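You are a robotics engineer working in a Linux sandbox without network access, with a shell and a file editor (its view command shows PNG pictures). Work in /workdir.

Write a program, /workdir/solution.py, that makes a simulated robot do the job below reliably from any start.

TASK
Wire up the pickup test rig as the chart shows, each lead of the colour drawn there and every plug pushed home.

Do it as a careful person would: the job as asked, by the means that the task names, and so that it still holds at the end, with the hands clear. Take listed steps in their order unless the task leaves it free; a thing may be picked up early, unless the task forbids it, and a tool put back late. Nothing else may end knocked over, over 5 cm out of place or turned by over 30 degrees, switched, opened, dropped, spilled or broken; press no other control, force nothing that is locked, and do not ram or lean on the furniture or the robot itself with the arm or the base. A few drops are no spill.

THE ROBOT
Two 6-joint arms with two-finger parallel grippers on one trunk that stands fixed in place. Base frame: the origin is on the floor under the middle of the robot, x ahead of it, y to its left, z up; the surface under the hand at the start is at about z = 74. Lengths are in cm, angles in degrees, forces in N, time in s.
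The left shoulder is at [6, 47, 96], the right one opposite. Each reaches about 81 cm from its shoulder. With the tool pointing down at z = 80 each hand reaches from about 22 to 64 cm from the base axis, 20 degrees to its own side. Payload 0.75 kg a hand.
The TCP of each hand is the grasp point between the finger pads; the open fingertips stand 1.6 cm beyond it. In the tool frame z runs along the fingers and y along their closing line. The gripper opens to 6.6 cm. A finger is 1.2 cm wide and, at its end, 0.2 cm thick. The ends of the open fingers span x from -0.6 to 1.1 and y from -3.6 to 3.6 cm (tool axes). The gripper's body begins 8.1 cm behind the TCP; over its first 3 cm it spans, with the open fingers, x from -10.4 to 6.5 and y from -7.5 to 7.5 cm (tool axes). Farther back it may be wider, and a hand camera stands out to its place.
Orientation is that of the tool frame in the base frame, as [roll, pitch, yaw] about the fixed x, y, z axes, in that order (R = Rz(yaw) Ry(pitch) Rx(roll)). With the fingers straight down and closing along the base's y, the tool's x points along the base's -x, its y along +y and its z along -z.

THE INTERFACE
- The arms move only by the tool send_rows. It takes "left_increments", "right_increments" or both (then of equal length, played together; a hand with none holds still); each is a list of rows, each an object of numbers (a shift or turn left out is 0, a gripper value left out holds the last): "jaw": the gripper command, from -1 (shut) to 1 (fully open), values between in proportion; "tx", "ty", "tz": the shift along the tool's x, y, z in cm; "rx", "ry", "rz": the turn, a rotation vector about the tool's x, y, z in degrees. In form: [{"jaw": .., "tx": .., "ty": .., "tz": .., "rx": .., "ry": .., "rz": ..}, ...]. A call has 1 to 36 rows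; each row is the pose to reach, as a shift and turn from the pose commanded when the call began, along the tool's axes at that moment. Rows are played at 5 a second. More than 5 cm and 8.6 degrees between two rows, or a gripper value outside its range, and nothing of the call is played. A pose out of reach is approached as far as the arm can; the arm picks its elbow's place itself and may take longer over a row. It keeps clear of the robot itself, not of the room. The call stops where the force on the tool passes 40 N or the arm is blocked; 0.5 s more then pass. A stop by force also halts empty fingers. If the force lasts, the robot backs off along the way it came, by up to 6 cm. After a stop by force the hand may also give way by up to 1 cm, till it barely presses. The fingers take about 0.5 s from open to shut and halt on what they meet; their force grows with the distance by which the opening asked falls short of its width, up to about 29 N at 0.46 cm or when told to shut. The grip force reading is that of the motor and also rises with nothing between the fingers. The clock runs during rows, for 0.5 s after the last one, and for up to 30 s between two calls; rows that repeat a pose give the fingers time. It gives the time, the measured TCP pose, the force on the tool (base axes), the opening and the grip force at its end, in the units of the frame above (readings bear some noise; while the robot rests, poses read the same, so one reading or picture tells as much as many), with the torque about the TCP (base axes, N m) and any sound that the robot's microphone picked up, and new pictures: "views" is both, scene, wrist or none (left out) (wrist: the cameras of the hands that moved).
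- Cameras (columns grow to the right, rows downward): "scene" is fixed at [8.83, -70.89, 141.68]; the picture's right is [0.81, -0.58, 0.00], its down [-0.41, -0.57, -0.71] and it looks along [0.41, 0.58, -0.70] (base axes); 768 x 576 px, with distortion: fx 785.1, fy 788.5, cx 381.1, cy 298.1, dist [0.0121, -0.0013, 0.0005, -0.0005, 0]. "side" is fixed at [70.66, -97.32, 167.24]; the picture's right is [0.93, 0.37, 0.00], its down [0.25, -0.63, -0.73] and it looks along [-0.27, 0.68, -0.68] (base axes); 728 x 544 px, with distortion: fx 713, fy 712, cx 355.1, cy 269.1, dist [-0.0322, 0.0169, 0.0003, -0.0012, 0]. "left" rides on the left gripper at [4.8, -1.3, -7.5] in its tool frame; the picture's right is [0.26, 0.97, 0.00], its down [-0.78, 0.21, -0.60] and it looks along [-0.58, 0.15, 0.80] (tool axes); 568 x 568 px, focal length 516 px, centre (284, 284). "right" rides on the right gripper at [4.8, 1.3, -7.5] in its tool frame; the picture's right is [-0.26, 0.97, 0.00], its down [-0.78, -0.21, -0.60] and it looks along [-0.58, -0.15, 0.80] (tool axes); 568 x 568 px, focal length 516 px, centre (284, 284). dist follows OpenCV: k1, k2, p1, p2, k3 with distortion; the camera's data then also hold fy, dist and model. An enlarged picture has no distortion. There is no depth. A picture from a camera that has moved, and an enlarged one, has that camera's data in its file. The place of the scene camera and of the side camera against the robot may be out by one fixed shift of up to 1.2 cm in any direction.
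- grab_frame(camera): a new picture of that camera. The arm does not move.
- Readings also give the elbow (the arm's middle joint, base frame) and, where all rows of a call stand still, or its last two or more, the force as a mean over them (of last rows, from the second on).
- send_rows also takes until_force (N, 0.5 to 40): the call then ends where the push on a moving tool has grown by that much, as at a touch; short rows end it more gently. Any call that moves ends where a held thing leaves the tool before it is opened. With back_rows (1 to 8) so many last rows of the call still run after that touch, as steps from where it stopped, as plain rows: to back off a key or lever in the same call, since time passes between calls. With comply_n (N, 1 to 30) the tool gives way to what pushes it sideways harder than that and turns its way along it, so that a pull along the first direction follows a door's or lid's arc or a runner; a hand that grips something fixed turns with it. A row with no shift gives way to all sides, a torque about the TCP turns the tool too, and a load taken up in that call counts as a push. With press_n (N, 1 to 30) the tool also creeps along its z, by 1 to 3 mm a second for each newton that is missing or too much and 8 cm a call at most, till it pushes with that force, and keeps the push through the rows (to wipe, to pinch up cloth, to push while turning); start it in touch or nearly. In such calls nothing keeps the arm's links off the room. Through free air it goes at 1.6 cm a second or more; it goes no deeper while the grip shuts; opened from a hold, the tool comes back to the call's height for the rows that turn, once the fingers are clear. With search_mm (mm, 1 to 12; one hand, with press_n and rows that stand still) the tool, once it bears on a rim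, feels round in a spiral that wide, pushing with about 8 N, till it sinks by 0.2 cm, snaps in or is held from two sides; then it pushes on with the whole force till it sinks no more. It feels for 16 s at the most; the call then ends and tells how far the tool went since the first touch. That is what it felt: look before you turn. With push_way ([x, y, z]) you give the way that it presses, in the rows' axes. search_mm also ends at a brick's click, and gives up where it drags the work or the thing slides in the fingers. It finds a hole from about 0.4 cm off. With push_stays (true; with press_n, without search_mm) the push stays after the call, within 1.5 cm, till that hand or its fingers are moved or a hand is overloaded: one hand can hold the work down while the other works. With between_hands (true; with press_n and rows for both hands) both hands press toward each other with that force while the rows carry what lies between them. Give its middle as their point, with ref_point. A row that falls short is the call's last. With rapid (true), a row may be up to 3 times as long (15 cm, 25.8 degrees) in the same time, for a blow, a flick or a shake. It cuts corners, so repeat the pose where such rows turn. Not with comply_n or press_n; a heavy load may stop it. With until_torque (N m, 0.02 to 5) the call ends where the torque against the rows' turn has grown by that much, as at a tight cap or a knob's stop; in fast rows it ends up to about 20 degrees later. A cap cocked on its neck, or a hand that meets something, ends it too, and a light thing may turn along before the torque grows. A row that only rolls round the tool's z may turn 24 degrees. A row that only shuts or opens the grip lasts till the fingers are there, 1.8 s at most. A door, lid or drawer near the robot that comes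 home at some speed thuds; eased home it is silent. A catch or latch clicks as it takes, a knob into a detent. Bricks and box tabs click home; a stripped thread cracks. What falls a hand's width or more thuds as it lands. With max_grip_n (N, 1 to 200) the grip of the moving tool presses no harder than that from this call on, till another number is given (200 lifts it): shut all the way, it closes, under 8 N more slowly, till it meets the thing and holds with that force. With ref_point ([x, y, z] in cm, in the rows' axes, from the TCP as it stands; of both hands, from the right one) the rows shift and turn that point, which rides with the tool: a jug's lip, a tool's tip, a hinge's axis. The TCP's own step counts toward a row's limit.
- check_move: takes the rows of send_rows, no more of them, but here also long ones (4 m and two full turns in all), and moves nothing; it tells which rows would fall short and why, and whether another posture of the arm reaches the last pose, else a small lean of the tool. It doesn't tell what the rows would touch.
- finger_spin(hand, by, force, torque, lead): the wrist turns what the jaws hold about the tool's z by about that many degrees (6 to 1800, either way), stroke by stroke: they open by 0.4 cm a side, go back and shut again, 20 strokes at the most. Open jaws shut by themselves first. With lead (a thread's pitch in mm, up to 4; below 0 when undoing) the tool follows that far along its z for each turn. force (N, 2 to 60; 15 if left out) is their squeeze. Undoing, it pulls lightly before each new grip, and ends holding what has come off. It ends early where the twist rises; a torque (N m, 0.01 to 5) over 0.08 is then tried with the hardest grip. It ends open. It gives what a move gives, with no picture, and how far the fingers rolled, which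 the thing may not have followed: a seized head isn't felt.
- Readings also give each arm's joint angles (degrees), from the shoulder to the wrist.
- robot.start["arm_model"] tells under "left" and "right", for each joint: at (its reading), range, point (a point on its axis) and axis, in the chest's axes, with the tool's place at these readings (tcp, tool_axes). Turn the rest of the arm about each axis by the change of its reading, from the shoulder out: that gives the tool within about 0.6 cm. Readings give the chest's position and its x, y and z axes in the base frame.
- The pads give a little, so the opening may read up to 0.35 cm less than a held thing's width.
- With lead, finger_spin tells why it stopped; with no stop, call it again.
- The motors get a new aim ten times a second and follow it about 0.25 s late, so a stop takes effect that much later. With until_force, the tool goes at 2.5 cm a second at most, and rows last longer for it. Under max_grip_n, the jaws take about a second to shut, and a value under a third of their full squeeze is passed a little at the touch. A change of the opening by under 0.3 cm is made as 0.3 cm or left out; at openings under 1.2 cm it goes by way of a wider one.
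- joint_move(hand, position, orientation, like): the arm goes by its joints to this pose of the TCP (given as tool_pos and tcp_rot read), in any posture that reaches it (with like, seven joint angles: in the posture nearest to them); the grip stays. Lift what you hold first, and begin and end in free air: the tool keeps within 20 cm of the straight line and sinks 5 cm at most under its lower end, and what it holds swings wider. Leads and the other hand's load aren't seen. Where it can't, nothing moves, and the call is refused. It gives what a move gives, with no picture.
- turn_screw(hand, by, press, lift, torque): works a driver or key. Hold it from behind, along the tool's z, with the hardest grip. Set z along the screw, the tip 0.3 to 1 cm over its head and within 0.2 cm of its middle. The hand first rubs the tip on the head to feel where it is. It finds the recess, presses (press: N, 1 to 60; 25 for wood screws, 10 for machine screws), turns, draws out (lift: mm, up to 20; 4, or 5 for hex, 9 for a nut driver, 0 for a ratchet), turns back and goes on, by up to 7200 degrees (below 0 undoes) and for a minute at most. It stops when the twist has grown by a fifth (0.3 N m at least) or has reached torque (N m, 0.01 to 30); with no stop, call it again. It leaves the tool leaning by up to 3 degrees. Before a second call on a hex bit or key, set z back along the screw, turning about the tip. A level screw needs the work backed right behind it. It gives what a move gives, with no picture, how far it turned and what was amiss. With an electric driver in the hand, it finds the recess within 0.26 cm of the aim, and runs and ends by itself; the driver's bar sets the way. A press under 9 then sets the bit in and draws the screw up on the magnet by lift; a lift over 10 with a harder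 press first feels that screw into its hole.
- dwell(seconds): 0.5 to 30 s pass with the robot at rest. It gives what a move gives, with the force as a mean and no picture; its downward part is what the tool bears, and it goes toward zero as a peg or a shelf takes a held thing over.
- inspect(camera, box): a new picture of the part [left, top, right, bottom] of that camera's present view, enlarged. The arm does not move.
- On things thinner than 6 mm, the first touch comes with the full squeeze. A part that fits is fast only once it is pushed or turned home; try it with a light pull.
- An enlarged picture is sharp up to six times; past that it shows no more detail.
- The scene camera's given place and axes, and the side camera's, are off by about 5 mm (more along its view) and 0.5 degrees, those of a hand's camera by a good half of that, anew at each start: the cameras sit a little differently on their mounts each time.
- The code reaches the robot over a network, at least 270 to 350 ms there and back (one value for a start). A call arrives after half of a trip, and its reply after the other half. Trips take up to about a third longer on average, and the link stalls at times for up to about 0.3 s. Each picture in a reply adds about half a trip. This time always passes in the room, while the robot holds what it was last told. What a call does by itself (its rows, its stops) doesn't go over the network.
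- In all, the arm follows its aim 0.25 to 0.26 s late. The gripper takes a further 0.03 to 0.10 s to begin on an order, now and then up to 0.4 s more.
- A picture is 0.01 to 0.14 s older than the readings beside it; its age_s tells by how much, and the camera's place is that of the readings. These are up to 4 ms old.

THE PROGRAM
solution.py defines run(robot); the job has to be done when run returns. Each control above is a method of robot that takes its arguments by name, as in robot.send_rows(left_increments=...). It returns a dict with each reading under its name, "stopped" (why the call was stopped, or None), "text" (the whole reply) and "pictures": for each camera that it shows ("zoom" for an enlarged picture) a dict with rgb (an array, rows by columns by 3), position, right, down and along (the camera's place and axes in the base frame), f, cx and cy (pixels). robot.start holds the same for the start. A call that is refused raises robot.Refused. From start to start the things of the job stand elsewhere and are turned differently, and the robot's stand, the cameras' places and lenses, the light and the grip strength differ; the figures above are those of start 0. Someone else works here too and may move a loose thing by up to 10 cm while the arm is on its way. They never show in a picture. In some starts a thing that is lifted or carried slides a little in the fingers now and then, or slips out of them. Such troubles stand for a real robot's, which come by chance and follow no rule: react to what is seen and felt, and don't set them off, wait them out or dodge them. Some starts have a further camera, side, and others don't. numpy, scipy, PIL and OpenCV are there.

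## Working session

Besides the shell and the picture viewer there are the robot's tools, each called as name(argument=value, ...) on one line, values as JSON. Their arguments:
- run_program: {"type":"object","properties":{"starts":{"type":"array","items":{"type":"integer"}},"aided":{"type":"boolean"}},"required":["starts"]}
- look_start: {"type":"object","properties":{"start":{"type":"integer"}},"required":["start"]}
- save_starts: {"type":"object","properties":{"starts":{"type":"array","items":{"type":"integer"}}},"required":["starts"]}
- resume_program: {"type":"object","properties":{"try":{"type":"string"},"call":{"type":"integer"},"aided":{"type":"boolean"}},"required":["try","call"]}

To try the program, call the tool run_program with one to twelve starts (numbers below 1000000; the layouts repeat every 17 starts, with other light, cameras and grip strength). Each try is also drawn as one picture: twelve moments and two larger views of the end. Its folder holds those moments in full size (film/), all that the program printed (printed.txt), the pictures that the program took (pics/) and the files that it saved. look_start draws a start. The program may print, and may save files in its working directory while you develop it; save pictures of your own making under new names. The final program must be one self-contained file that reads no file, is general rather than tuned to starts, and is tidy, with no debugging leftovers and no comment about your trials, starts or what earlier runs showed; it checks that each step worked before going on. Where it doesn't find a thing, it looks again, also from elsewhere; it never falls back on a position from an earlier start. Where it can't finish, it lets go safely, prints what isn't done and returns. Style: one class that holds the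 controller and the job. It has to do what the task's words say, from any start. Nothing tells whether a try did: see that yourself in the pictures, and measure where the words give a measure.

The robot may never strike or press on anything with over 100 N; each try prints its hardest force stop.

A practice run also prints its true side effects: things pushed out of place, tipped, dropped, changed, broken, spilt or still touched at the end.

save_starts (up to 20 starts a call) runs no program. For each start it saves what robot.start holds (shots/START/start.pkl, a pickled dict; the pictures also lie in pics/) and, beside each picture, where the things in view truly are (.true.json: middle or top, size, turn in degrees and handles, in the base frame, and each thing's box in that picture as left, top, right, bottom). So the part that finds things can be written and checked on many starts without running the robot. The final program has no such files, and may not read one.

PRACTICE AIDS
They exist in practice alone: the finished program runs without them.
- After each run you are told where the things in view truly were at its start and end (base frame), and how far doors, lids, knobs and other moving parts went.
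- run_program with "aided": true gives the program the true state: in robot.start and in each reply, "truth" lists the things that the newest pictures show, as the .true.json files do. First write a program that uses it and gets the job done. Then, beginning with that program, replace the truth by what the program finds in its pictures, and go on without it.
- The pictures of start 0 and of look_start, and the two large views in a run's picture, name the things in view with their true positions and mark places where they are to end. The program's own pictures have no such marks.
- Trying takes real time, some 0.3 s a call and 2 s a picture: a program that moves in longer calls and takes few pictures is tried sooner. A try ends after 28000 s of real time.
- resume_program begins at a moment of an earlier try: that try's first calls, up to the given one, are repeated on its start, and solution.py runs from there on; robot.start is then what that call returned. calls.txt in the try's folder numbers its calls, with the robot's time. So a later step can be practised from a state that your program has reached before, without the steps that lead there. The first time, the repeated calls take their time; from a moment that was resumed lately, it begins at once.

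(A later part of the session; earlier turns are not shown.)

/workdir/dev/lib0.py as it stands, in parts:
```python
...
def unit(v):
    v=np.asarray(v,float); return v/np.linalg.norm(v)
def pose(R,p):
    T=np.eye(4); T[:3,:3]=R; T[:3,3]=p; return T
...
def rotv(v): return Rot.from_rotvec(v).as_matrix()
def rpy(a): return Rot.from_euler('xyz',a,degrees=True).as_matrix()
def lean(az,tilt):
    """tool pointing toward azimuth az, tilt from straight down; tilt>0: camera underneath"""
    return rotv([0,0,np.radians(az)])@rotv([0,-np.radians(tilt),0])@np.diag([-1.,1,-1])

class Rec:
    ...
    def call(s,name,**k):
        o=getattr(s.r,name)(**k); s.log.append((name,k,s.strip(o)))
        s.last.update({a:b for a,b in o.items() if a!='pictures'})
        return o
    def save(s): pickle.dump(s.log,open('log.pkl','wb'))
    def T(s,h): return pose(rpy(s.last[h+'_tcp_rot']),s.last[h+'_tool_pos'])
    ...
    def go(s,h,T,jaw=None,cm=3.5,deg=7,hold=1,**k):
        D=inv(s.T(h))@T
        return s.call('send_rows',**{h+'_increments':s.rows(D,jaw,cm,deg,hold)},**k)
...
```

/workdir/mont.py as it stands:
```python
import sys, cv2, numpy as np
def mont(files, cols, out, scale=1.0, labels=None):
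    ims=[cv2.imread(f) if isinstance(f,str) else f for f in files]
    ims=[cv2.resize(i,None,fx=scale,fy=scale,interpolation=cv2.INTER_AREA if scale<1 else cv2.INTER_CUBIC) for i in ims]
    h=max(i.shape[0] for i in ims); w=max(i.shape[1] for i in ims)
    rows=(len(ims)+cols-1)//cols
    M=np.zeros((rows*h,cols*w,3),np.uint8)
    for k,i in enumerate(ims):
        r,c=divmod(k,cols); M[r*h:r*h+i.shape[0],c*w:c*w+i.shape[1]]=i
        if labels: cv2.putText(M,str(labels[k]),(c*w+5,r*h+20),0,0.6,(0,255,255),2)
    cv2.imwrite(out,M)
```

```bash
cd /workdir; ls -R runs/002_start0 | head -80; head -30 runs/002_start0/printed.txt; cat runs/002_start0/calls.txt | head -30
```

```text
runs/002_start0:
calls.txt
film
film.png
log.pkl
pics
printed.txt
solution.py

runs/002_start0/film:
00_0s.png
01_6s.png
02_6s.png
03_11s.png
04_16s.png
05_16s.png
06_22s.png
07_22s.png
08_30s.png
09_33s.png
10_33s.png
11_34s.png

runs/002_start0/pics:
000_left.json
000_left.png
000_right.json
000_right.png
000_scene.json
000_scene.png
000_side.json
000_side.png
003_left.json
003_left.png
006_left.json
006_left.png
008_left.json
008_left.png
011_left.json
011_left.png
014_left.json
014_left.png
016_left.json
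016_left.png
018_left.json
018_left.png
021_left.json
021_left.png
023_left.json
023_left.png
026_left.json
026_left.png
027_zoom.json
027_zoom.png
028_scene.json
028_scene.png
029_zoom.json
029_zoom.png
030_zoom.json
030_zoom.png
/workdir/runs/002_start0 ['.link', 'solution.py', 'printed.txt', 'pics'] True
1  t 2.0 [30.25, -39.79, 104.69] [179.6, -0.1, -160.1] F [4.6, 2.0, 2.3] w 6.6 0.1 q [16.2, -19.9, 0.0, 112.9, 0.4, 87.2, -3.8] None
time: 2.0
left_tool_pos: [34.92, 4.97, 102.02]
left_tcp_rot: [179.2, -0.5, 179.8]
left_contact_force: [0.4, -0.8, -0.1]
left_ft_torque: [-0.05, 0.01, 0.01]
left_gripper_width: 6.6
left_grip_force: 0.0
left_joint angles: [55.5, 33.9, 0.0, 47.6, 0.0, 99.5, 55.2]
left_elbow: [18.29, 29.12, 117.61]
right_tool_pos: [30.25, -39.79, 104.69]
right_tcp_rot: [179.6, -0.1, -160.1]
right_contact_force: [4.6, 2.0, 2.3]
right_ft_torque: [-0.13, 0.13, -0.03]
right_gripper_width: 6.6
right_grip_force: 0.1
right_joint angles: [16.2, -19.9, 0.0, 112.9, 0.4, 87.2, -3.8]
right_elbow: [1.59, -48.29, 126.19]
right joints allow a turn about the tool's z of: [170.0, -170.0]
chest position: [-0.01, 0.0, 96.0]
chest axes: [[1.0, 0.0, 0.0], [0.0, 1.0, 0.0], [0.0, 0.0, 1.0]]
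0.6538393497467041
2 ([40, -6, 105], 0, -30) t 3.1 [35.68, 3.33, 102.87] [179.3, -5.2, 179.6] F [-5.2, 7.4, -2.8] w 6.6 0.0 q [54.4, 47.1, 0.0, 22.1, 4.2, 114.5, 55.6] None
3  t 4.3 [35.68, 3.12, 102.94] [179.3, -5.6, 179.9] F [-1.9, 3.5, -0.4] w 6.6 0.0 q [54.4, 51.1, 0.0, 13.9, 4.8, 118.7, 56.3] None
1.7872531414031982
4 ([40, -6, 100], 0, -15) t 5.7 [35.69, 3.1, 102.94] [179.3, -5.6, 179.9] F [-1.7, 2.2, 1.1] w 6.6 0.0 q [54.4, 51.3, 0.0, 13.7, 4.8, 118.8, 56.3] None
5  t 6.8 [35.7, 3.1, 102.94] [179.4, -5.6, 179.9] F [-0.3, 1.7, 0.4] w 6.6 0.1 q [54.3, 51.2, 0.0, 13.7, 4.8, 118.8, 56.3] None
3.2497477531433105
6 ([36, 0, 100], -40, 0) t 9.5 [36.06, 0.04, 98.49] [179.9, -1.3, 140.0] F [4.3, -6.2, -0.5] w 6.6 0.1 q [57.3, 54.3, 0.0, 16.6, 0.3, 110.3, 17.3] None
1 2.0 s send_rows
2 3.1 s send_rows
3 4.3 s send_rows
4 5.7 s send_rows
5 6.8 s send_rows
6 9.5 s send_rows
7 10.8 s send_rows
8 12.9 s send_rows
9 14.2 s send_rows
10 16.3 s send_rows
11 17.4 s send_rows
12 18.7 s send_rows
13 19.8 s send_rows
14 21.1 s send_rows
15 22.2 s send_rows
16 23.6 s send_rows
17 24.6 s send_rows
18 25.9 s send_rows
19 27.0 s send_rows
20 30.3 s send_rows
21 31.6 s send_rows
22 32.1 s inspect
23 32.8 s grab_frame
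24 33.3 s inspect
25 33.9 s inspect
```

```bash
cd /workdir; sed -n 30,60p runs/002_start0/printed.txt | cut -c1-200; python3 -c "
from mont import *
import glob,pickle
f=sorted(glob.glob('runs/002_start0/pics/*left.png'))[1:]+sorted(glob.glob('runs/002_start0/pics/*zoom.png'))[:1]
mont(f,4,'view/a.png',0.8,[x[-12:] for x in f])
f=sorted(glob.glob('runs/002_start0/pics/*zoom.png'))[1:]+['runs/002_start0/pics/028_scene.png']
mont(f,3,'view/b.png',0.8,[x[-12:] for x in f])
L=pickle.load(open('runs/002_start0/log.pkl','rb'))
print(L[2][2]['text'])
"
```

```text
6 ([36, 0, 100], -40, 0) t 9.5 [36.06, 0.04, 98.49] [179.9, -1.3, 140.0] F [4.3, -6.2, -0.5] w 6.6 0.1 q [57.3, 54.3, 0.0, 16.6, 0.3, 110.3, 17.3] None
7  t 10.8 [35.99, 0.14, 99.83] [-180.0, -0.1, 140.0] F [4.1, -6.2, -0.8] w 6.6 0.1 q [57.4, 53.6, 0.0, 15.2, 0.0, 111.3, 17.4] None
5.1609580516815186
8 ([32, 4, 95], -40, 10) t 12.9 [32.01, 3.78, 95.29] [180.0, 10.2, 139.7] F [4.8, -8.3, 0.7] w 6.6 0.0 q [60.4, 24.2, 0.0, 77.3, -3.8, 69.0, 21.1] None
9  t 14.2 [31.92, 3.93, 95.12] [-179.9, 10.3, 140.0] F [4.8, -6.7, 1.9] w 6.6 0.2 q [60.4, 23.9, 0.0, 78.2, -3.8, 68.4, 21.4] None
6.904994249343872
10 ([40, 6, 95], -40, -25) t 16.3 [37.97, 5.67, 95.85] [-179.7, -15.4, 140.3] F [-3.4, 3.9, 0.6] w 6.6 0.1 q [51.0, 58.2, 0.0, 15.6, 3.9, 121.3, 12.8] None
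11  t 17.4 [37.9, 5.74, 94.76] [-179.8, -16.7, 140.1] F [-1.7, 1.7, -2.7] w 6.6 0.0 q [51.0, 58.2, 0.0, 18.1, 3.9, 120.1, 12.6] None
8.612880945205688
12 ([36, -4, 92], -20, -25) t 18.7 [37.91, 5.69, 95.59] [-179.6, -15.9, 140.1] F [-3.5, 4.0, -0.9] w 6.6 0.0 q [51.0, 58.2, 0.0, 16.3, 4.0, 121.1, 12.7] None
13  t 19.8 [37.88, 5.65, 95.71] [-179.5, -15.9, 140.5] F [-3.0, 4.2, -0.2] w 6.6 0.0 q [51.0, 58.4, 0.0, 15.5, 4.3, 121.5, 13.2] None
9.75711727142334
14 ([48, -2, 92], -20, -25) t 21.1 [37.89, 5.63, 95.7] [-179.4, -15.8, 140.5] F [-0.2, 0.3, 0.6] w 6.6 0.1 q [51.0, 58.4, 0.0, 15.5, 4.3, 121.4, 13.2] None
15  t 22.2 [37.89, 5.63, 95.68] [-179.6, -15.8, 140.8] F [0.4, 0.0, 0.7] w 6.6 0.0 q [51.0, 58.4, 0.0, 15.5, 4.3, 121.4, 13.6] None
10.792667865753174
16 ([48, -10, 92], -20, -25) t 23.6 [37.9, 5.6, 95.23] [-179.7, -16.2, 140.9] F [3.2, -3.7, 2.2] w 6.6 0.1 q [51.0, 58.4, 0.0, 16.5, 4.2, 120.8, 13.6] None
17  t 24.6 [37.9, 5.61, 95.21] [-179.7, -16.2, 140.9] F [1.6, -2.9, 1.5] w 6.6 0.1 q [51.0, 58.4, 0.0, 16.6, 4.2, 120.7, 13.6] None
12.162243366241455
18 ([38, -10, 92], -20, -25) t 25.9 [37.82, 5.58, 95.42] [-179.5, -16.1, 141.2] F [-3.5, 4.2, 0.0] w 6.6 0.1 q [51.0, 58.8, 0.0, 15.4, 4.5, 121.4, 14.1] None
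19  t 27.0 [37.82, 5.57, 95.37] [-179.5, -16.2, 141.3] F [-3.5, 3.1, -1.2] w 6.6 0.0 q [51.0, 58.9, 0.0, 15.4, 4.5, 121.4, 14.2] None
13.167182683944702
20 ([40, 10, 88], -40, 45) t 30.3 [40.0, 9.72, 87.65] [179.8, 44.4, 140.4] F [2.5, -3.6, -2.6] w 6.6 0.0 q [50.8, 18.2, 0.0, 115.6, -72.7, 8.4, 80.6] None
21  t 31.6 [39.81, 9.9, 87.64] [179.6, 44.9, 139.6] F [4.0, -4.7, -1.9] w 6.6 0.0 q [50.7, 17.7, 0.0, 116.6, -79.4, 7.7, 86.6] None
15.319106340408325
time: 31.6
left_tool_pos: [39.81, 9.9, 87.64]
left_tcp_rot: [179.6, 44.9, 139.6]
left_contact_force: [4.0, -4.7, -1.9]
left_ft_torque: [0.05, -0.01, 0.15]
left_gripper_width: 6.6
left_grip_force: 0.0
time: 3.1
left_tool_pos: [35.68, 3.33, 102.87]
left_tcp_rot: [179.3, -5.2, 179.6]
left_contact_force: [-5.2, 7.4, -2.8]
left_ft_torque: [0.0, -0.05, 0.0]
left_gripper_width: 6.6
left_grip_force: 0.0
left_joint angles: [54.4, 47.1, 0.0, 22.1, 4.2, 114.5, 55.6]
left_elbow: [21.19, 25.79, 112.09]
left hand out of reach, approached as far as the arm can: row 1 (row 1: the arm is stretched; short by 0.5 cm and 1.0 degrees)
right_tool_pos: [30.23, -39.82, 104.72]
right_tcp_rot: [179.6, 0.0, -160.0]
right_contact_force: [3.3, 1.6, 1.3]
right_ft_torque: [-0.08, 0.03, 0.02]
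right_gripper_width: 6.6
right_grip_force: 0.0
right_joint angles: [16.2, -20.0, 0.0, 112.9, 0.4, 87.2, -3.9]
right_elbow: [1.51, -48.29, 126.19]
left joints allow a turn about the tool's z of: [230.0, -120.0]
chest position: [-0.01, 0.0, 96.0]
chest axes: [[1.0, 0.0, 0.0], [0.0, 1.0, 0.0], [0.0, 0.0, 1.0]]
```

View /workdir/view/a.png

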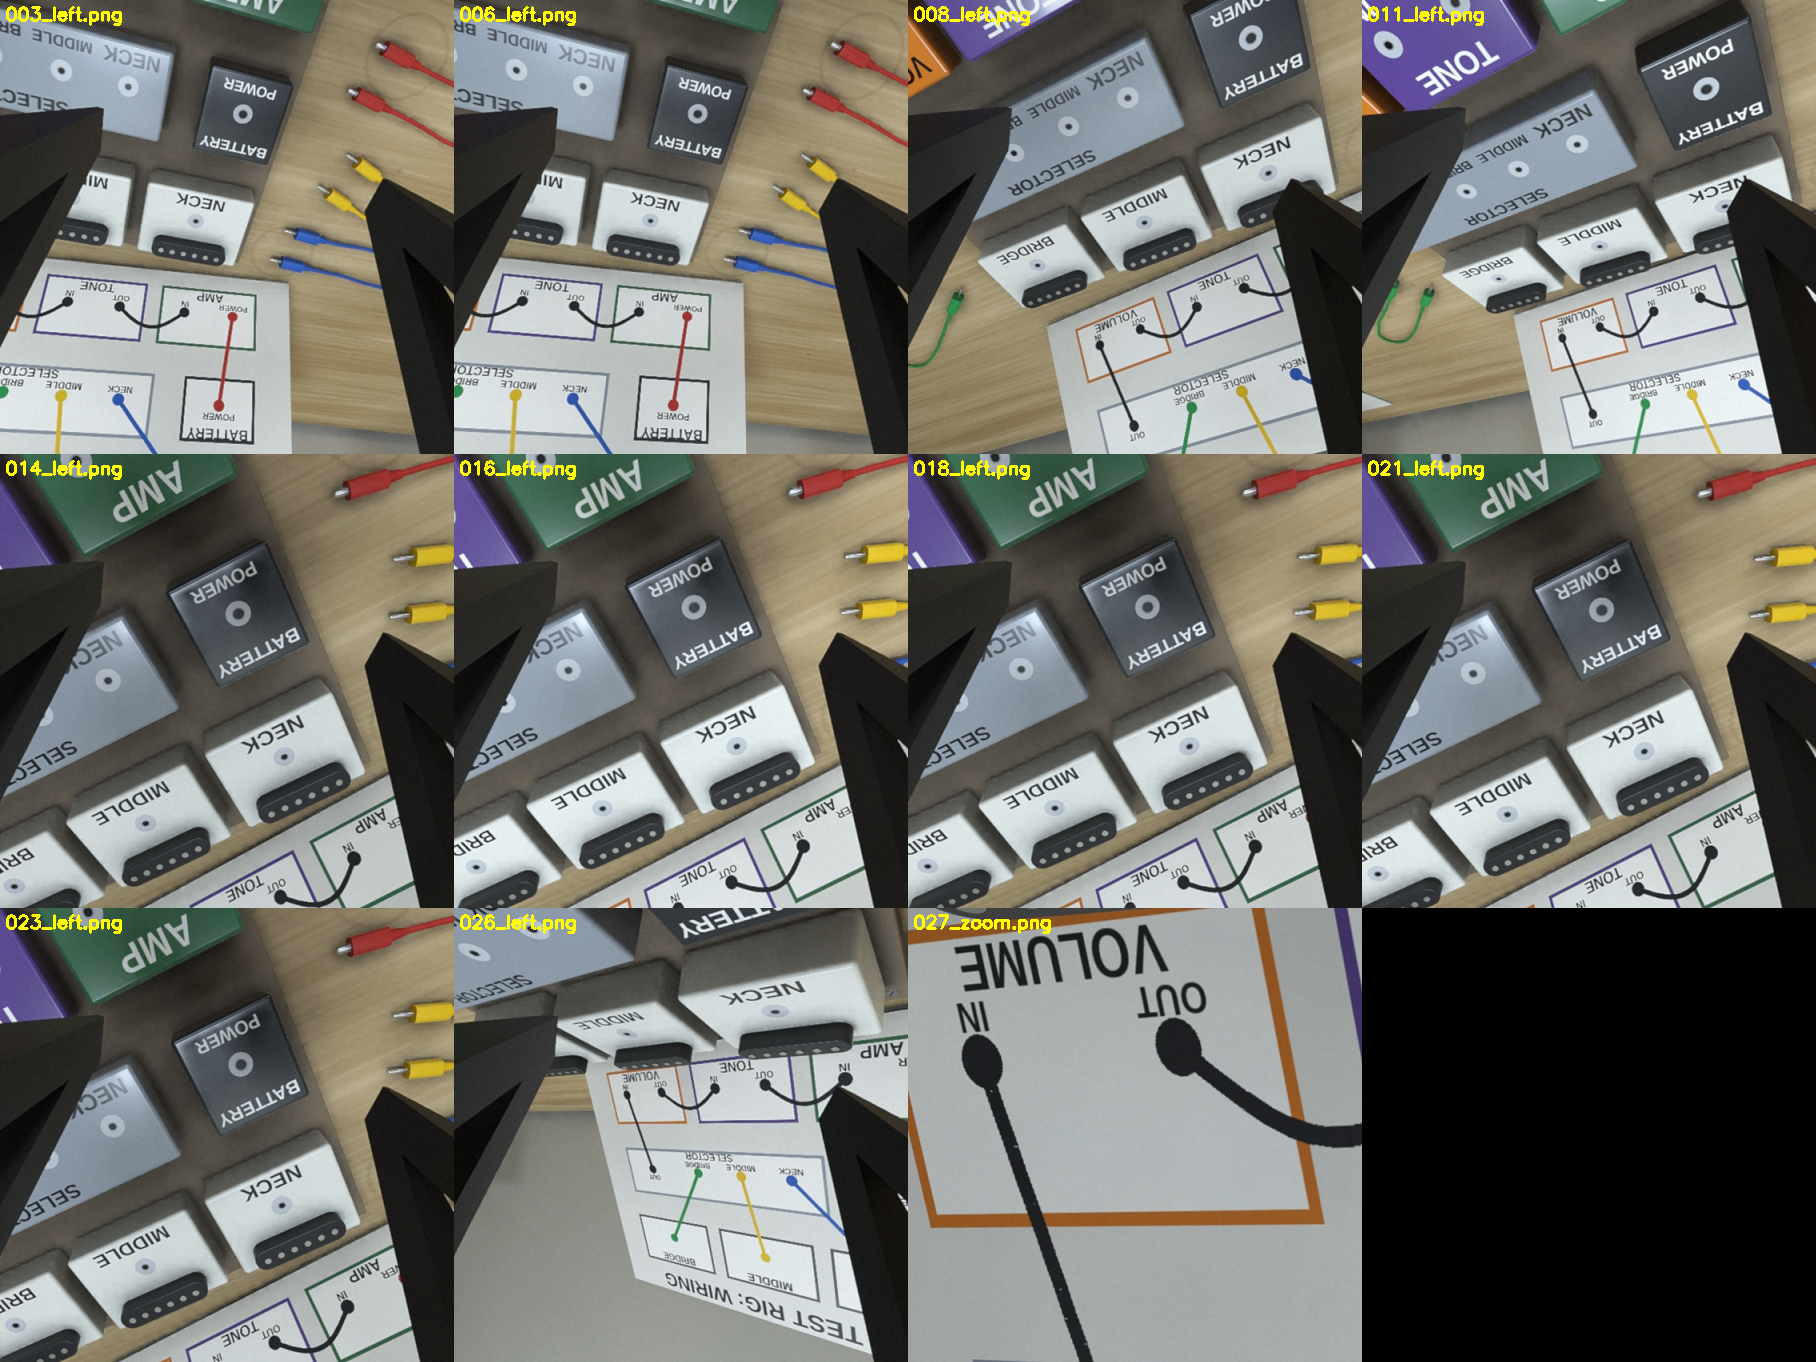

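View /workdir/view/b.png

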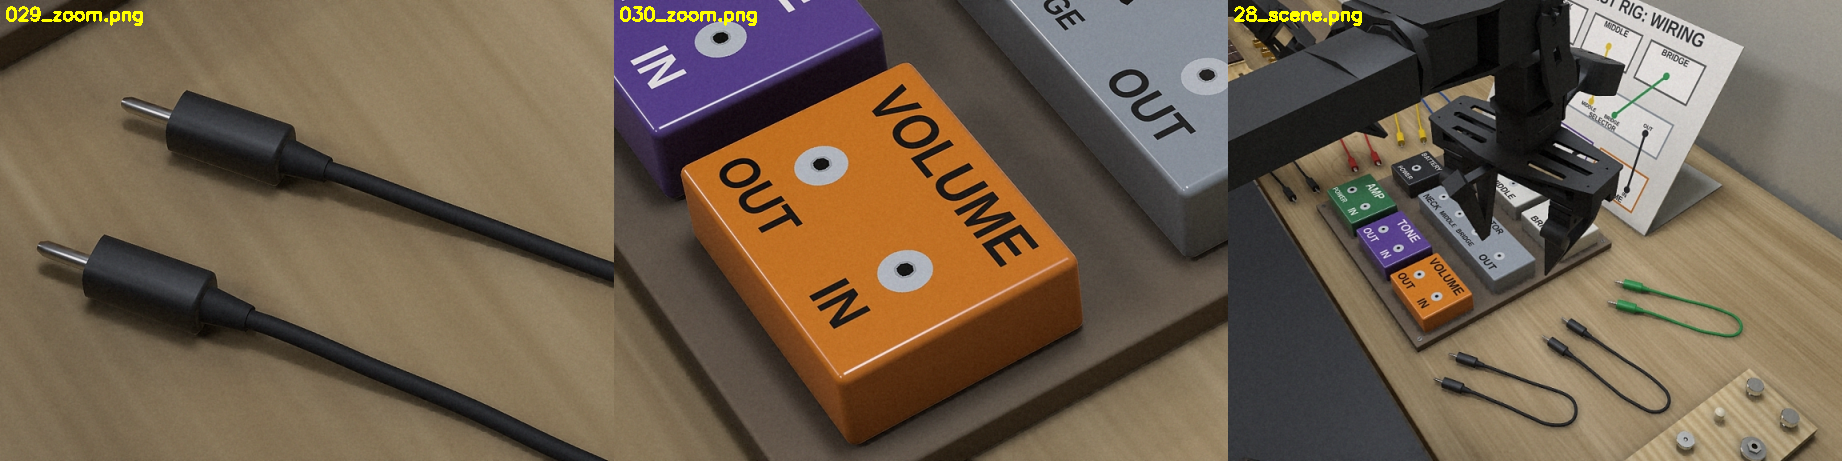

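```bash
cd /workdir/dev && cat > e2.py <<'EOF'
def proj(p,X):
    d=np.asarray(X,float)-p['position']
    return np.array([p['cx']+p['f']*d@p['right']/(d@p['along']),p['cy']+p['f']*d@p['down']/(d@p['along'])])
def run(robot):
    R=Rec(robot)
    th=robot.start['truth']
    if isinstance(th,dict): th=th['things']
    g=np.mean([t['centre'] for t in th if t['name']=='green plug'],0); b=np.mean([t['centre'] for t in th if t['name']=='blue plug'],0)
    c=(g+b)/2+[-15,0,2]
    R.go('right',pose(lean(-20,0),[35,-65,105])); R.go('left',pose(lean(20,0),[35,65,105]))
    for cam in ('scene','side'):
        p=R.call('grab_frame',camera=cam)['pictures'][cam]
        P=np.array([proj(p,c+[i,j,0]) for i in (-18,18) for j in (-19,19)])
        H,W=p['rgb'].shape[:2]
        lo=np.maximum(P.min(0),0); hi=np.minimum(P.max(0),[W,H])
        R.call('inspect',camera=cam,box=[int(lo[0]),int(lo[1]),int(hi[0]),int(hi[1])])
    R.save()
EOF
cat lib0.py e2.py > ../solution.py
```

```text
(no output)
```

run_program(starts=[0,1,5,7,12,16], aided=true)

```text
start 0: the program ran to its end; ended at 11 s after 6 calls; force stops 0; side effects: none; picture: runs/003_start0/film.png
truly, at the start (base frame, cm): blue lead middle [56.1, 25.7, 74.3]; blue plug middle [57.3, 16.3, 74.6], turned 131.0 degrees; blue plug middle [53.3, 16.6, 74.6], turned 42.0 degrees; yellow lead middle [49.8, 27.4, 74.3]; yellow plug middle [48.3, 18.0, 74.6], turned 95.0 degrees; yellow plug middle [44.5, 19.4, 74.6], turned 102.0 degrees; red lead middle [38.0, 26.2, 74.3]; red plug middle [38.4, 16.9, 74.6], turned 130.0 degrees; red plug middle [34.5, 17.6, 74.6], turned 126.0 degrees; black lead middle [24.3, 25.5, 74.3]; black plug middle [26.7, 16.2, 74.6], turned 141.0 degrees; black plug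 middle [22.7, 16.1, 74.6], turned 122.0 degrees; green lead middle [58.6, -40.0, 74.3]; green plug middle [54.9, -31.2, 74.6], turned 82.0 degrees; green plug middle [51.7, -33.5, 74.6], turned 170.0 degrees; black lead middle [44.2, -41.9, 74.3]
truly, at the end (base frame, cm): blue lead middle [56.1, 25.7, 74.3]; blue plug middle [57.3, 16.3, 74.6], turned 131.0 degrees; blue plug middle [53.3, 16.6, 74.6], turned 42.0 degrees; yellow lead middle [49.8, 27.4, 74.3]; yellow plug middle [48.3, 18.0, 74.6], turned 95.0 degrees; yellow plug middle [44.5, 19.4, 74.6], turned 102.0 degrees; red lead middle [38.0, 26.2, 74.3]; red plug middle [38.4, 16.9, 74.6], turned 130.0 degrees; red plug middle [34.5, 17.6, 74.6], turned 126.0 degrees; black lead middle [24.3, 25.5, 74.3]; black plug middle [26.7, 16.2, 74.6], turned 141.0 degrees; black plug middle [22.7, 16.1, 74.6], turned 122.0 degrees; green lead middle [58.6, -40.0, 74.3]; green plug middle [54.9, -31.2, 74.6], turned 82.0 degrees; green plug middle [51.7, -33.5, 74.6], turned 170.0 degrees; black lead middle [44.2, -41.9, 74.3]

start 1: the program ran to its end; ended at 11 s after 6 calls; force stops 0; side effects: none; picture: runs/003_start1/film.png
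truly, at the start (base frame, cm): blue lead middle [57.3, 31.0, 74.3]; blue plug middle [56.3, 21.5, 74.6], turned 118.0 degrees; blue plug middle [52.5, 22.7, 74.6], turned 29.0 degrees; yellow lead middle [43.5, 31.1, 74.3]; yellow plug middle [47.7, 22.5, 74.6], turned 104.0 degrees; yellow plug middle [43.9, 21.6, 74.6], turned 75.0 degrees; red lead middle [40.2, 35.1, 74.4]; red plug middle [40.1, 26.0, 74.6], turned -171.0 degrees; red plug middle [36.0, 26.6, 74.6], turned 161.0 degrees; black lead middle [26.1, 33.8, 74.3]; black plug middle [27.6, 24.3, 74.6], turned 135.0 degrees; black plug middle [23.6, 24.5, 74.6], turned 117.0 degrees; green lead middle [52.3, -34.1, 74.3]; green plug middle [53.3, -24.6, 74.6], turned 54.0 degrees; green plug middle [49.3, -25.0, 74.6], turned 141.0 degrees; black lead middle [39.6, -37.0, 74.3]
truly, at the end (base frame, cm): blue lead middle [57.3, 31.0, 74.3]; blue plug middle [56.3, 21.5, 74.6], turned 118.0 degrees; blue plug middle [52.5, 22.7, 74.6], turned 29.0 degrees; yellow lead middle [43.5, 31.1, 74.3]; yellow plug middle [47.7, 22.5, 74.6], turned 104.0 degrees; yellow plug middle [43.9, 21.6, 74.6], turned 75.0 degrees; red lead middle [40.2, 35.1, 74.4]; red plug middle [40.1, 26.0, 74.6], turned -171.0 degrees; red plug middle [36.0, 26.6, 74.6], turned 161.0 degrees; black lead middle [26.1, 33.8, 74.3]; black plug middle [27.6, 24.3, 74.6], turned 135.0 degrees; black plug middle [23.6, 24.5, 74.6], turned 117.0 degrees; green lead middle [52.3, -34.1, 74.3]; green plug middle [53.3, -24.6, 74.6], turned 54.0 degrees; green plug middle [49.3, -25.0, 74.6], turned 141.0 degrees; black lead middle [39.6, -37.0, 74.3]

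start 5: the program ran to its end; ended at 10 s after 6 calls; force stops 0; side effects: none; picture: runs/003_start5/film.png
truly, at the start (base frame, cm): blue lead middle [66.2, 35.0, 74.3]; blue plug middle [66.1, 25.5, 74.6], turned 123.0 degrees; blue plug middle [62.2, 26.4, 74.6], turned 34.0 degrees; yellow lead middle [56.1, 29.5, 74.3]; yellow plug middle [58.6, 20.3, 74.6], turned 121.0 degrees; yellow plug middle [54.6, 20.0, 74.6], turned 128.0 degrees; red lead middle [50.2, 33.9, 74.3]; red plug middle [49.6, 24.6, 74.6], turned 124.0 degrees; red plug middle [45.7, 25.8, 74.6], turned 120.0 degrees; black lead middle [37.7, 34.6, 74.3]; black plug middle [41.5, 25.8, 74.6], turned 149.0 degrees; black plug middle [37.5, 25.1, 74.6], turned 130.0 degrees; green lead middle [60.8, -36.4, 74.3]; green plug middle [63.2, -27.1, 74.6], turned 45.0 degrees; green plug middle [59.2, -27.0, 74.6], turned 133.0 degrees; black lead middle [48.4, -33.6, 74.3]
truly, at the end (base frame, cm): blue lead middle [66.2, 35.0, 74.3]; blue plug middle [66.1, 25.5, 74.6], turned 123.0 degrees; blue plug middle [62.2, 26.4, 74.6], turned 34.0 degrees; yellow lead middle [56.1, 29.5, 74.3]; yellow plug middle [58.6, 20.3, 74.6], turned 121.0 degrees; yellow plug middle [54.6, 20.0, 74.6], turned 128.0 degrees; red lead middle [50.2, 33.9, 74.3]; red plug middle [49.6, 24.6, 74.6], turned 124.0 degrees; red plug middle [45.7, 25.8, 74.6], turned 120.0 degrees; black lead middle [37.7, 34.6, 74.3]; black plug middle [41.5, 25.8, 74.6], turned 149.0 degrees; black plug middle [37.5, 25.1, 74.6], turned 130.0 degrees; green lead middle [60.8, -36.4, 74.3]; green plug middle [63.2, -27.1, 74.6], turned 45.0 degrees; green plug middle [59.2, -27.0, 74.6], turned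 133.0 degrees; black lead middle [48.4, -33.6, 74.3]

start 7: the program ran to its end; ended at 8 s after 6 calls; force stops 0; side effects: none; picture: runs/003_start7/film.png
truly, at the start (base frame, cm): blue lead middle [67.1, 43.4, 74.3]; blue plug middle [70.0, 34.3, 74.6], turned 142.0 degrees; blue plug middle [66.1, 33.9, 74.6], turned 53.0 degrees; yellow lead middle [54.4, 39.9, 74.3]; yellow plug middle [58.9, 31.5, 74.6], turned 150.0 degrees; yellow plug middle [55.0, 30.3, 74.6], turned 156.0 degrees; red lead middle [51.8, 42.2, 74.5]; red plug middle [50.7, 32.9, 74.6], turned -174.0 degrees; red plug middle [47.0, 34.4, 74.6], turned 159.0 degrees; black lead middle [35.5, 44.9, 74.3]; black plug middle [41.4, 37.4, 74.6], turned 164.0 degrees; black plug middle [37.8, 35.6, 74.6], turned 145.0 degrees; green lead middle [68.1, -22.8, 74.3]; green plug middle [67.9, -13.3, 74.6], turned 61.0 degrees; green plug middle [64.1, -14.2, 74.6], turned 148.0 degrees; black lead middle [61.4, -23.9, 74.3]
truly, at the end (base frame, cm): blue lead middle [67.1, 43.4, 74.3]; blue plug middle [70.0, 34.3, 74.6], turned 142.0 degrees; blue plug middle [66.1, 33.9, 74.6], turned 53.0 degrees; yellow lead middle [54.4, 39.9, 74.3]; yellow plug middle [58.9, 31.5, 74.6], turned 150.0 degrees; yellow plug middle [55.0, 30.3, 74.6], turned 156.0 degrees; red lead middle [51.8, 42.2, 74.5]; red plug middle [50.7, 32.9, 74.6], turned -174.0 degrees; red plug middle [47.0, 34.4, 74.6], turned 159.0 degrees; black lead middle [35.5, 44.9, 74.3]; black plug middle [41.4, 37.4, 74.6], turned 164.0 degrees; black plug middle [37.8, 35.6, 74.6], turned 145.0 degrees; green lead middle [68.1, -22.8, 74.3]; green plug middle [67.9, -13.3, 74.6], turned 61.0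 degrees; green plug middle [64.1, -14.2, 74.6], turned 148.0 degrees; black lead middle [61.4, -23.9, 74.3]

start 12: the program ran to its end; ended at 11 s after 6 calls; force stops 0; side effects: none; picture: runs/003_start12/film.png
truly, at the start (base frame, cm): blue lead middle [73.4, 41.3, 74.3]; blue plug middle [70.3, 32.3, 74.6], turned 105.0 degrees; blue plug middle [66.9, 34.4, 74.6], turned 16.0 degrees; yellow lead middle [61.4, 42.2, 74.3]; yellow plug middle [58.7, 33.1, 74.6], turned 86.0 degrees; yellow plug middle [55.2, 34.9, 74.6], turned 95.0 degrees; red lead middle [46.8, 44.3, 74.3]; red plug middle [50.2, 35.6, 74.6], turned 149.0 degrees; red plug middle [46.2, 35.1, 74.6], turned 145.0 degrees; black lead middle [35.1, 44.6, 74.3]; black plug middle [38.3, 35.6, 74.6], turned 146.0 degrees; black plug middle [34.3, 35.1, 74.6], turned 127.0 degrees; green lead middle [59.3, -29.1, 74.3]; green plug middle [63.0, -20.3, 74.6], turned 37.0 degrees; green plug middle [59.1, -19.6, 74.6], turned 124.0 degrees; black lead middle [50.6, -24.2, 74.3]
truly, at the end (base frame, cm): blue lead middle [73.4, 41.3, 74.3]; blue plug middle [70.3, 32.3, 74.6], turned 105.0 degrees; blue plug middle [66.9, 34.4, 74.6], turned 16.0 degrees; yellow lead middle [61.4, 42.2, 74.3]; yellow plug middle [58.7, 33.1, 74.6], turned 86.0 degrees; yellow plug middle [55.2, 34.9, 74.6], turned 95.0 degrees; red lead middle [46.8, 44.3, 74.3]; red plug middle [50.2, 35.6, 74.6], turned 149.0 degrees; red plug middle [46.2, 35.1, 74.6], turned 145.0 degrees; black lead middle [35.1, 44.6, 74.3]; black plug middle [38.3, 35.6, 74.6], turned 146.0 degrees; black plug middle [34.3, 35.1, 74.6], turned 127.0 degrees; green lead middle [59.3, -29.1, 74.3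]; green plug middle [63.0, -20.3, 74.6], turned 37.0 degrees; green plug middle [59.1, -19.6, 74.6], turned 124.0 degrees; black lead middle [50.6, -24.2, 74.3]

start 16: the program ran to its end; ended at 10 s after 6 calls; force stops 0; side effects: none; picture: runs/003_start16/film.png
truly, at the start (base frame, cm): blue lead middle [63.9, 37.6, 74.3]; blue plug middle [63.1, 28.1, 74.6], turned 119.0 degrees; blue plug middle [59.3, 29.2, 74.6], turned 30.0 degrees; yellow lead middle [52.7, 35.7, 74.3]; yellow plug middle [54.4, 26.3, 74.6], turned 113.0 degrees; yellow plug middle [50.4, 26.4, 74.6], turned 122.0 degrees; red lead middle [44.6, 35.5, 74.3]; red plug middle [46.1, 26.3, 74.6], turned 137.0 degrees; red plug middle [42.1, 26.5, 74.6], turned 133.0 degrees; black lead middle [31.0, 39.2, 74.3]; black plug middle [34.3, 30.2, 74.6], turned 147.0 degrees; black plug middle [30.3, 29.6, 74.6], turned 128.0 degrees; green lead middle [51.8, -35.8, 75.3]; green plug middle [56.5, -27.6, 74.6], turned -178.0 degrees; green plug middle [53.1, -27.3, 74.7], turned 83.0 degrees; black lead middle [44.7, -29.3, 74.3]
truly, at the end (base frame, cm): blue lead middle [63.9, 37.6, 74.3]; blue plug middle [63.1, 28.1, 74.6], turned 119.0 degrees; blue plug middle [59.3, 29.2, 74.6], turned 30.0 degrees; yellow lead middle [52.7, 35.7, 74.3]; yellow plug middle [54.4, 26.3, 74.6], turned 113.0 degrees; yellow plug middle [50.4, 26.4, 74.6], turned 122.0 degrees; red lead middle [44.6, 35.5, 74.3]; red plug middle [46.1, 26.3, 74.6], turned 137.0 degrees; red plug middle [42.1, 26.5, 74.6], turned 133.0 degrees; black lead middle [31.0, 39.2, 74.3]; black plug middle [34.3, 30.2, 74.6], turned 147.0 degrees; black plug middle [30.3, 29.6, 74.6],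 turned 128.0 degrees; green lead middle [51.8, -35.8, 75.3]; green plug middle [56.5, -27.6, 74.6], turned -178.0 degrees; green plug middle [53.1, -27.3, 74.7], turned 83.0 degrees; black lead middle [44.7, -29.3, 74.3]
```

```bash
cd /workdir; python3 -c "
from mont import *
import glob,pickle
f=sorted(glob.glob('runs/003_start5/pics/*zoom.png'))+sorted(glob.glob('runs/003_start16/pics/*zoom.png'))
print(f)
mont(f,2,'view/a.png',1,[x[-12:] for x in f])
print(open(f[0][:-3]+'json').read())
"
```

```text
['runs/003_start5/pics/005_zoom.png', 'runs/003_start5/pics/007_zoom.png', 'runs/003_start16/pics/005_zoom.png', 'runs/003_start16/pics/007_zoom.png']
{"position": [55.27, -18.08, 177.81], "right": [0.9414, 0.3373, 0.0], "down": [0.3312, -0.9244, -0.1895], "along": [-0.0639, 0.1784, -0.9819], "f": 1264.6, "cx": 406.6, "cy": 270.5, "age_s": 0.045}
```

View /workdir/view/a.png

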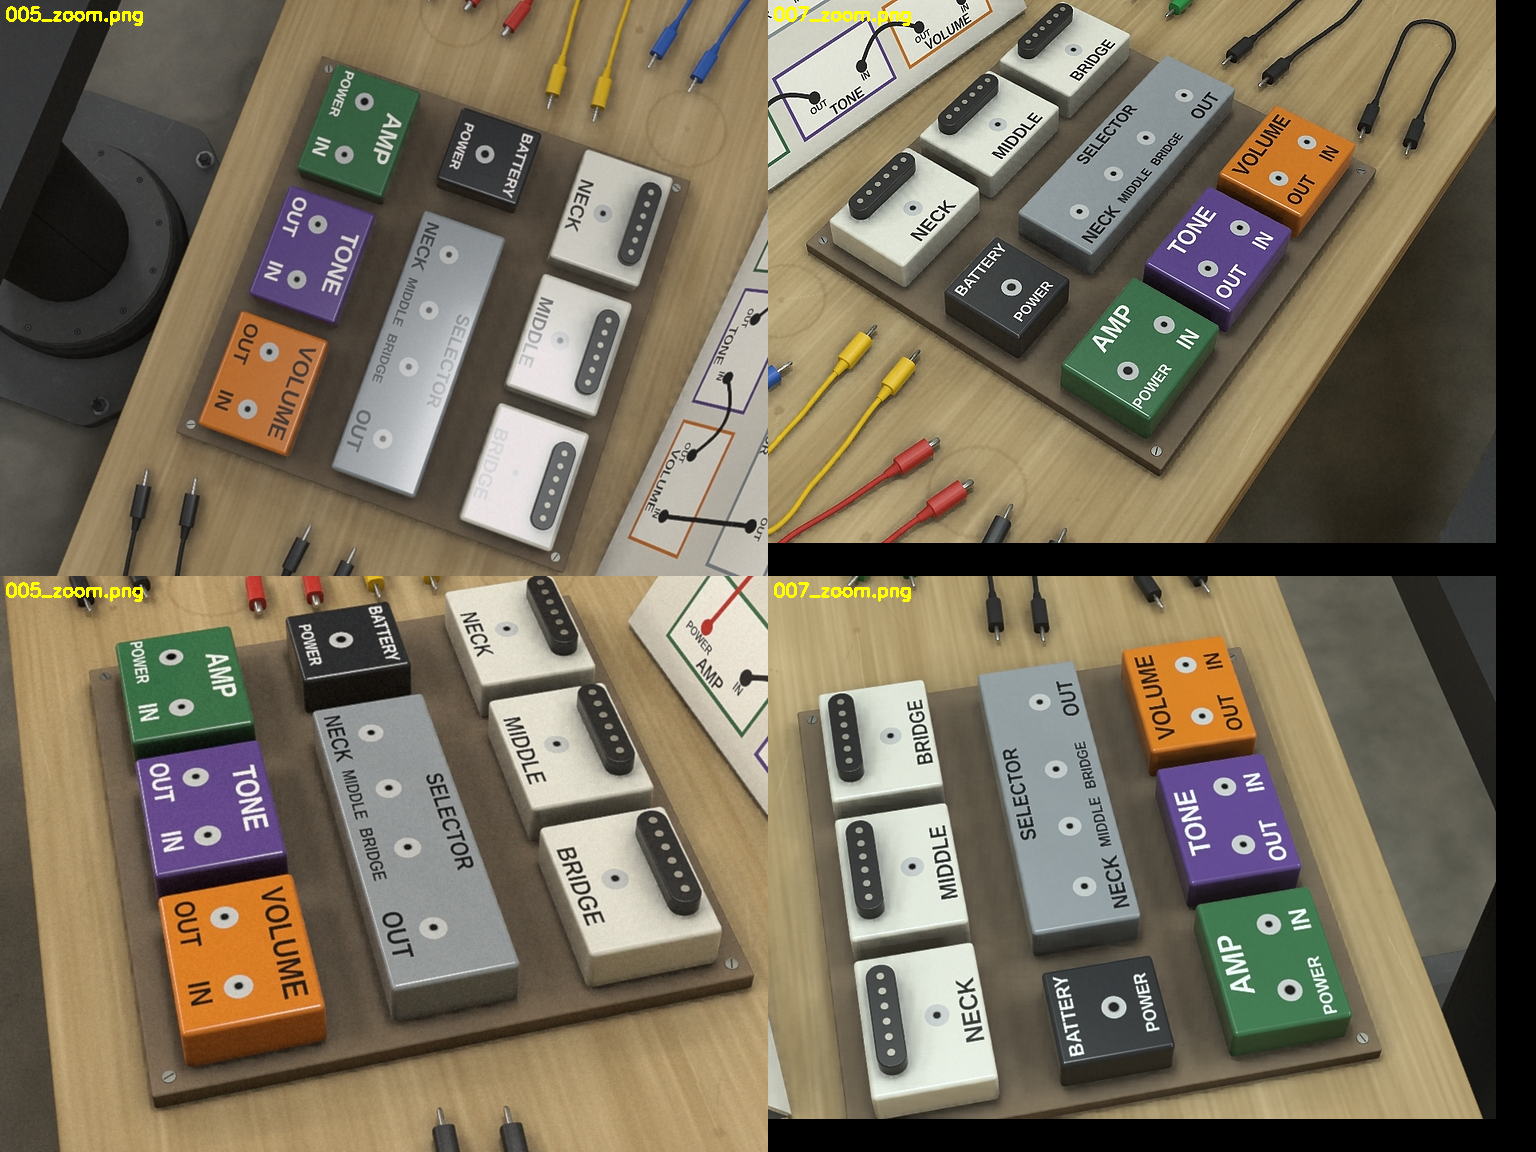

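```bash
cd /workdir/dev && cat > off.py <<'EOF'
import json,sys,glob
sys.path.insert(0,'/workdir')
from mont import mont
from lib0 import *
from scipy.optimize import least_squares
np.set_printoptions(precision=3,suppress=True,linewidth=170)
def load(f):
    p=json.load(open(f[:-3]+'json')); p={k:(np.array(v) if isinstance(v,list) else v) for k,v in p.items()}
    p['rgb']=cv2.imread(f)[:,:,::-1].copy(); return p
def camR(p): return np.array([p['right'],p['down'],p['along']]).T
def proj(p,X):
    d=(np.asarray(X,float)-p['position'])@camR(p)
    return d[...,:2]/d[...,2:]*p['f']+[p['cx'],p['cy']]
def ray(p,uv):
    uv=np.asarray(uv,float); d=np.concatenate([(uv-[p['cx'],p['cy']])/p['f'],np.ones(uv.shape[:-1]+(1,))],-1)
    return d@camR(p).T
def hit(p,uv,z):
    d=ray(p,uv); return p['position']+d*((z-p['position'][2])/d[...,2:])
def tri(ps,uvs):
    A=np.zeros((3,3)); b=np.zeros(3)
    for p,uv in zip(ps,uvs):
        d=unit(ray(p,uv)); M=np.eye(3)-np.outer(d,d); A+=M; b+=M@p['position']
    return np.linalg.solve(A,b)
EOF
cat > m1.py <<'EOF'
from off import *
names='pN pM pB sN sM sB sO bat ampP ampI tO tI vO vI'.split()
pts=[[(603,213),(560,341),(516,472),(449,255),(429,310),(408,366),(382,439),(485,153),(364,101),(344,154),(317,224),(296,279),(269,351),(247,409)],
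[(913,208),(997,124),(1074,49),(1079,211),(1113,173),(1145,137),(1184,95),(1011,287),(1127,371),(1164,324),(1207,268),(1239,228),(1278,178),(1307,142)],
[(506,629),(556,744),(615,878),(371,732),(388,788),(407,847),(433,927),(341,639),(171,657),(181,707),(195,776),(207,835),(224,917),(239,986)],
[(936,1015),(912,866),(890,735),(1084,886),(1069,826),(1056,769),(1039,702),(1113,1007),(1290,990),(1268,924),(1243,844),(1224,786),(1202,716),(1186,665)]]
offs=[(0,0),(768,0),(0,576),(768,576)]
f=['../runs/003_start5/pics/005_zoom.png','../runs/003_start5/pics/007_zoom.png','../runs/003_start16/pics/005_zoom.png','../runs/003_start16/pics/007_zoom.png']
P=[load(x) for x in f]
U=[]
for p,q,o in zip(P,pts,offs):
    g=p['rgb'].astype(float).mean(2); u=[]
    for x,y in np.array(q)-o:
        w=g[y-5:y+6,x-5:x+6]; m=np.clip((np.percentile(w,75)+w.min())/2-w,0,None)
        yy,xx=np.mgrid[-5:6,-5:6]; u.append([x+(m*xx).sum()/m.sum()+.5,y+(m*yy).sum()/m.sum()+.5])
    U.append(np.array(u))
for k in (0,2):
    X=np.array([tri(P[k:k+2],[U[k][i],U[k+1][i]]) for i in range(14)])
    ey=unit((X[3]-X[6])+(X[0]-X[2])+(X[8]-X[13])); ey[2]=0; ey=unit(ey); ex=np.cross(ey,[0,0,1])
    print(X.mean(0),np.degrees(np.arctan2(ex[1],ex[0])))
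    print(np.c_[(X-X[4])@ex,(X-X[4])@ey,X[:,2]].T)
EOF
python3 m1.py
```

```text
[49.269 -1.427 78.299] 0.07827459202609612
[[ 10.613  10.61   10.612   0.001   0.     -0.001  -0.001   0.005 -10.793 -10.794 -10.793 -10.795 -10.791 -10.79 ]
 [ 12.192   1.212  -9.797   4.793   0.     -4.796 -10.791  13.686  14.582   9.784   3.591  -1.203  -7.39  -12.192]
 [ 78.322  78.304  78.254  78.321  78.284  78.282  78.259  78.334  78.343  78.335  78.316  78.298  78.285  78.25 ]]
[43.363  2.584 77.541] 0.06710432954389853
[[ 10.738  10.735  10.739   0.001   0.      0.001   0.002  -0.001 -10.959 -10.953 -10.957 -10.956 -10.959 -10.961]
 [ 12.271   1.176  -9.921   4.841   0.     -4.842 -10.898  13.818  14.756   9.912   3.661  -1.184  -7.442 -12.292]
 [ 77.576  77.595  77.596  77.553  77.557  77.554  77.55   77.539  77.499  77.511  77.516  77.521  77.512  77.497]]
```

```bash
cd /workdir/dev && cat > kin.py <<'EOF'
from lib0 import *
class Kin:
    def __init__(s,m,chest=(0,0,96)):
        idx=[0,1,3,4,5,6]
        at=np.radians(np.array(m['at'])[idx]); ax=np.array([unit(m['axis'][i]) for i in idx]); pt=np.array(m['point'])[idx]+chest
        s.range=np.array(m['range'])[idx]
        U,_,V=np.linalg.svd(np.array(m['tool_axes']).T)
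        s.ax,s.pt,s.T0=ax,pt,pose(U@V,np.array(m['tcp'])+chest)
        fr=s.frames(-at)
        s.ax=np.array([fr[i][:3,:3]@ax[i] for i in range(6)]); s.pt=np.array([fr[i][:3,:3]@pt[i]+fr[i][:3,3] for i in range(6)]); s.T0=fr[6]@s.T0
    def frames(s,q):
        fr=[np.eye(4)]
        for a,p,t in zip(s.ax,s.pt,q):
            R=rotv(a*t); fr.append(fr[-1]@pose(R,p-R@p))
        return fr
    def fk(s,q): return s.frames(q)[6]@s.T0
if __name__=='__main__':
    np.set_printoptions(precision=3,suppress=True,linewidth=170)
    d=pickle.load(open('../shots/0/start.pkl','rb'))
    for h in ('left','right'):
        k=Kin(d['arm_model'][h]); print(k.ax,k.pt,k.T0,sep='\n')
    L=pickle.load(open('../runs/002_start0/log.pkl','rb'))
    k=Kin(d['arm_model']['left'])
    for n,a,o in L[1:22:3]:
        q=np.radians(np.array(o['left_joint angles'])[[0,1,3,4,5,6]]); T=k.fk(q)
        print(T[:3,3]-o['left_tool_pos'],Rot.from_matrix(T[:3,:3]@rpy(o['left_tcp_rot']).T).as_rotvec(degrees=True))
EOF
python3 kin.py
```

```text
[[ 0.  0. -1.]
 [ 0.  1.  0.]
 [ 0.  1. -0.]
 [ 0.  0. -1.]
 [ 0.  1.  0.]
 [ 0.  0. -1.]]
[[  6.     47.     91.19 ]
 [  6.     47.     96.   ]
 [ 11.955  47.005 126.   ]
 [ 11.956  46.999 146.006]
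 [ 11.951  46.999 156.005]
 [ 11.956  46.997 166.487]]
[[  1.      0.001  -0.001  11.941]
 [ -0.001   1.     -0.     46.997]
 [  0.001   0.      1.    175.979]
 [  0.      0.      0.      1.   ]]
[[ 0.  0.  1.]
 [ 0.  1.  0.]
 [ 0.  1.  0.]
 [-0. -0.  1.]
 [ 0.  1. -0.]
 [-0.  0.  1.]]
[[  6.    -47.     91.2  ]
 [  6.    -47.     96.   ]
 [ 11.949 -47.    126.   ]
 [ 11.947 -47.004 146.002]
 [ 11.952 -47.003 156.005]
 [ 11.958 -47.001 166.476]]
[[  1.     -0.001  -0.001  11.944]
 [  0.001   1.      0.    -46.994]
 [  0.001  -0.      1.    175.977]
 [  0.      0.      0.      1.   ]]
[-0.026 -0.003  0.027] [ 0.014  0.021 -0.061]
[-0.034 -0.03  -0.021] [-0.025  0.033 -0.103]
[-0.021 -0.006  0.06 ] [-0.017 -0.062  0.035]
[ 0.002 -0.003  0.024] [-0.011  0.08  -0.082]
[-0.03  -0.016  0.049] [-0.103 -0.011 -0.075]
[-0.008  0.015  0.051] [-0.068 -0.063  0.041]
[ 0.013 -0.011 -0.03 ] [ 0.039 -0.072  0.038]
```

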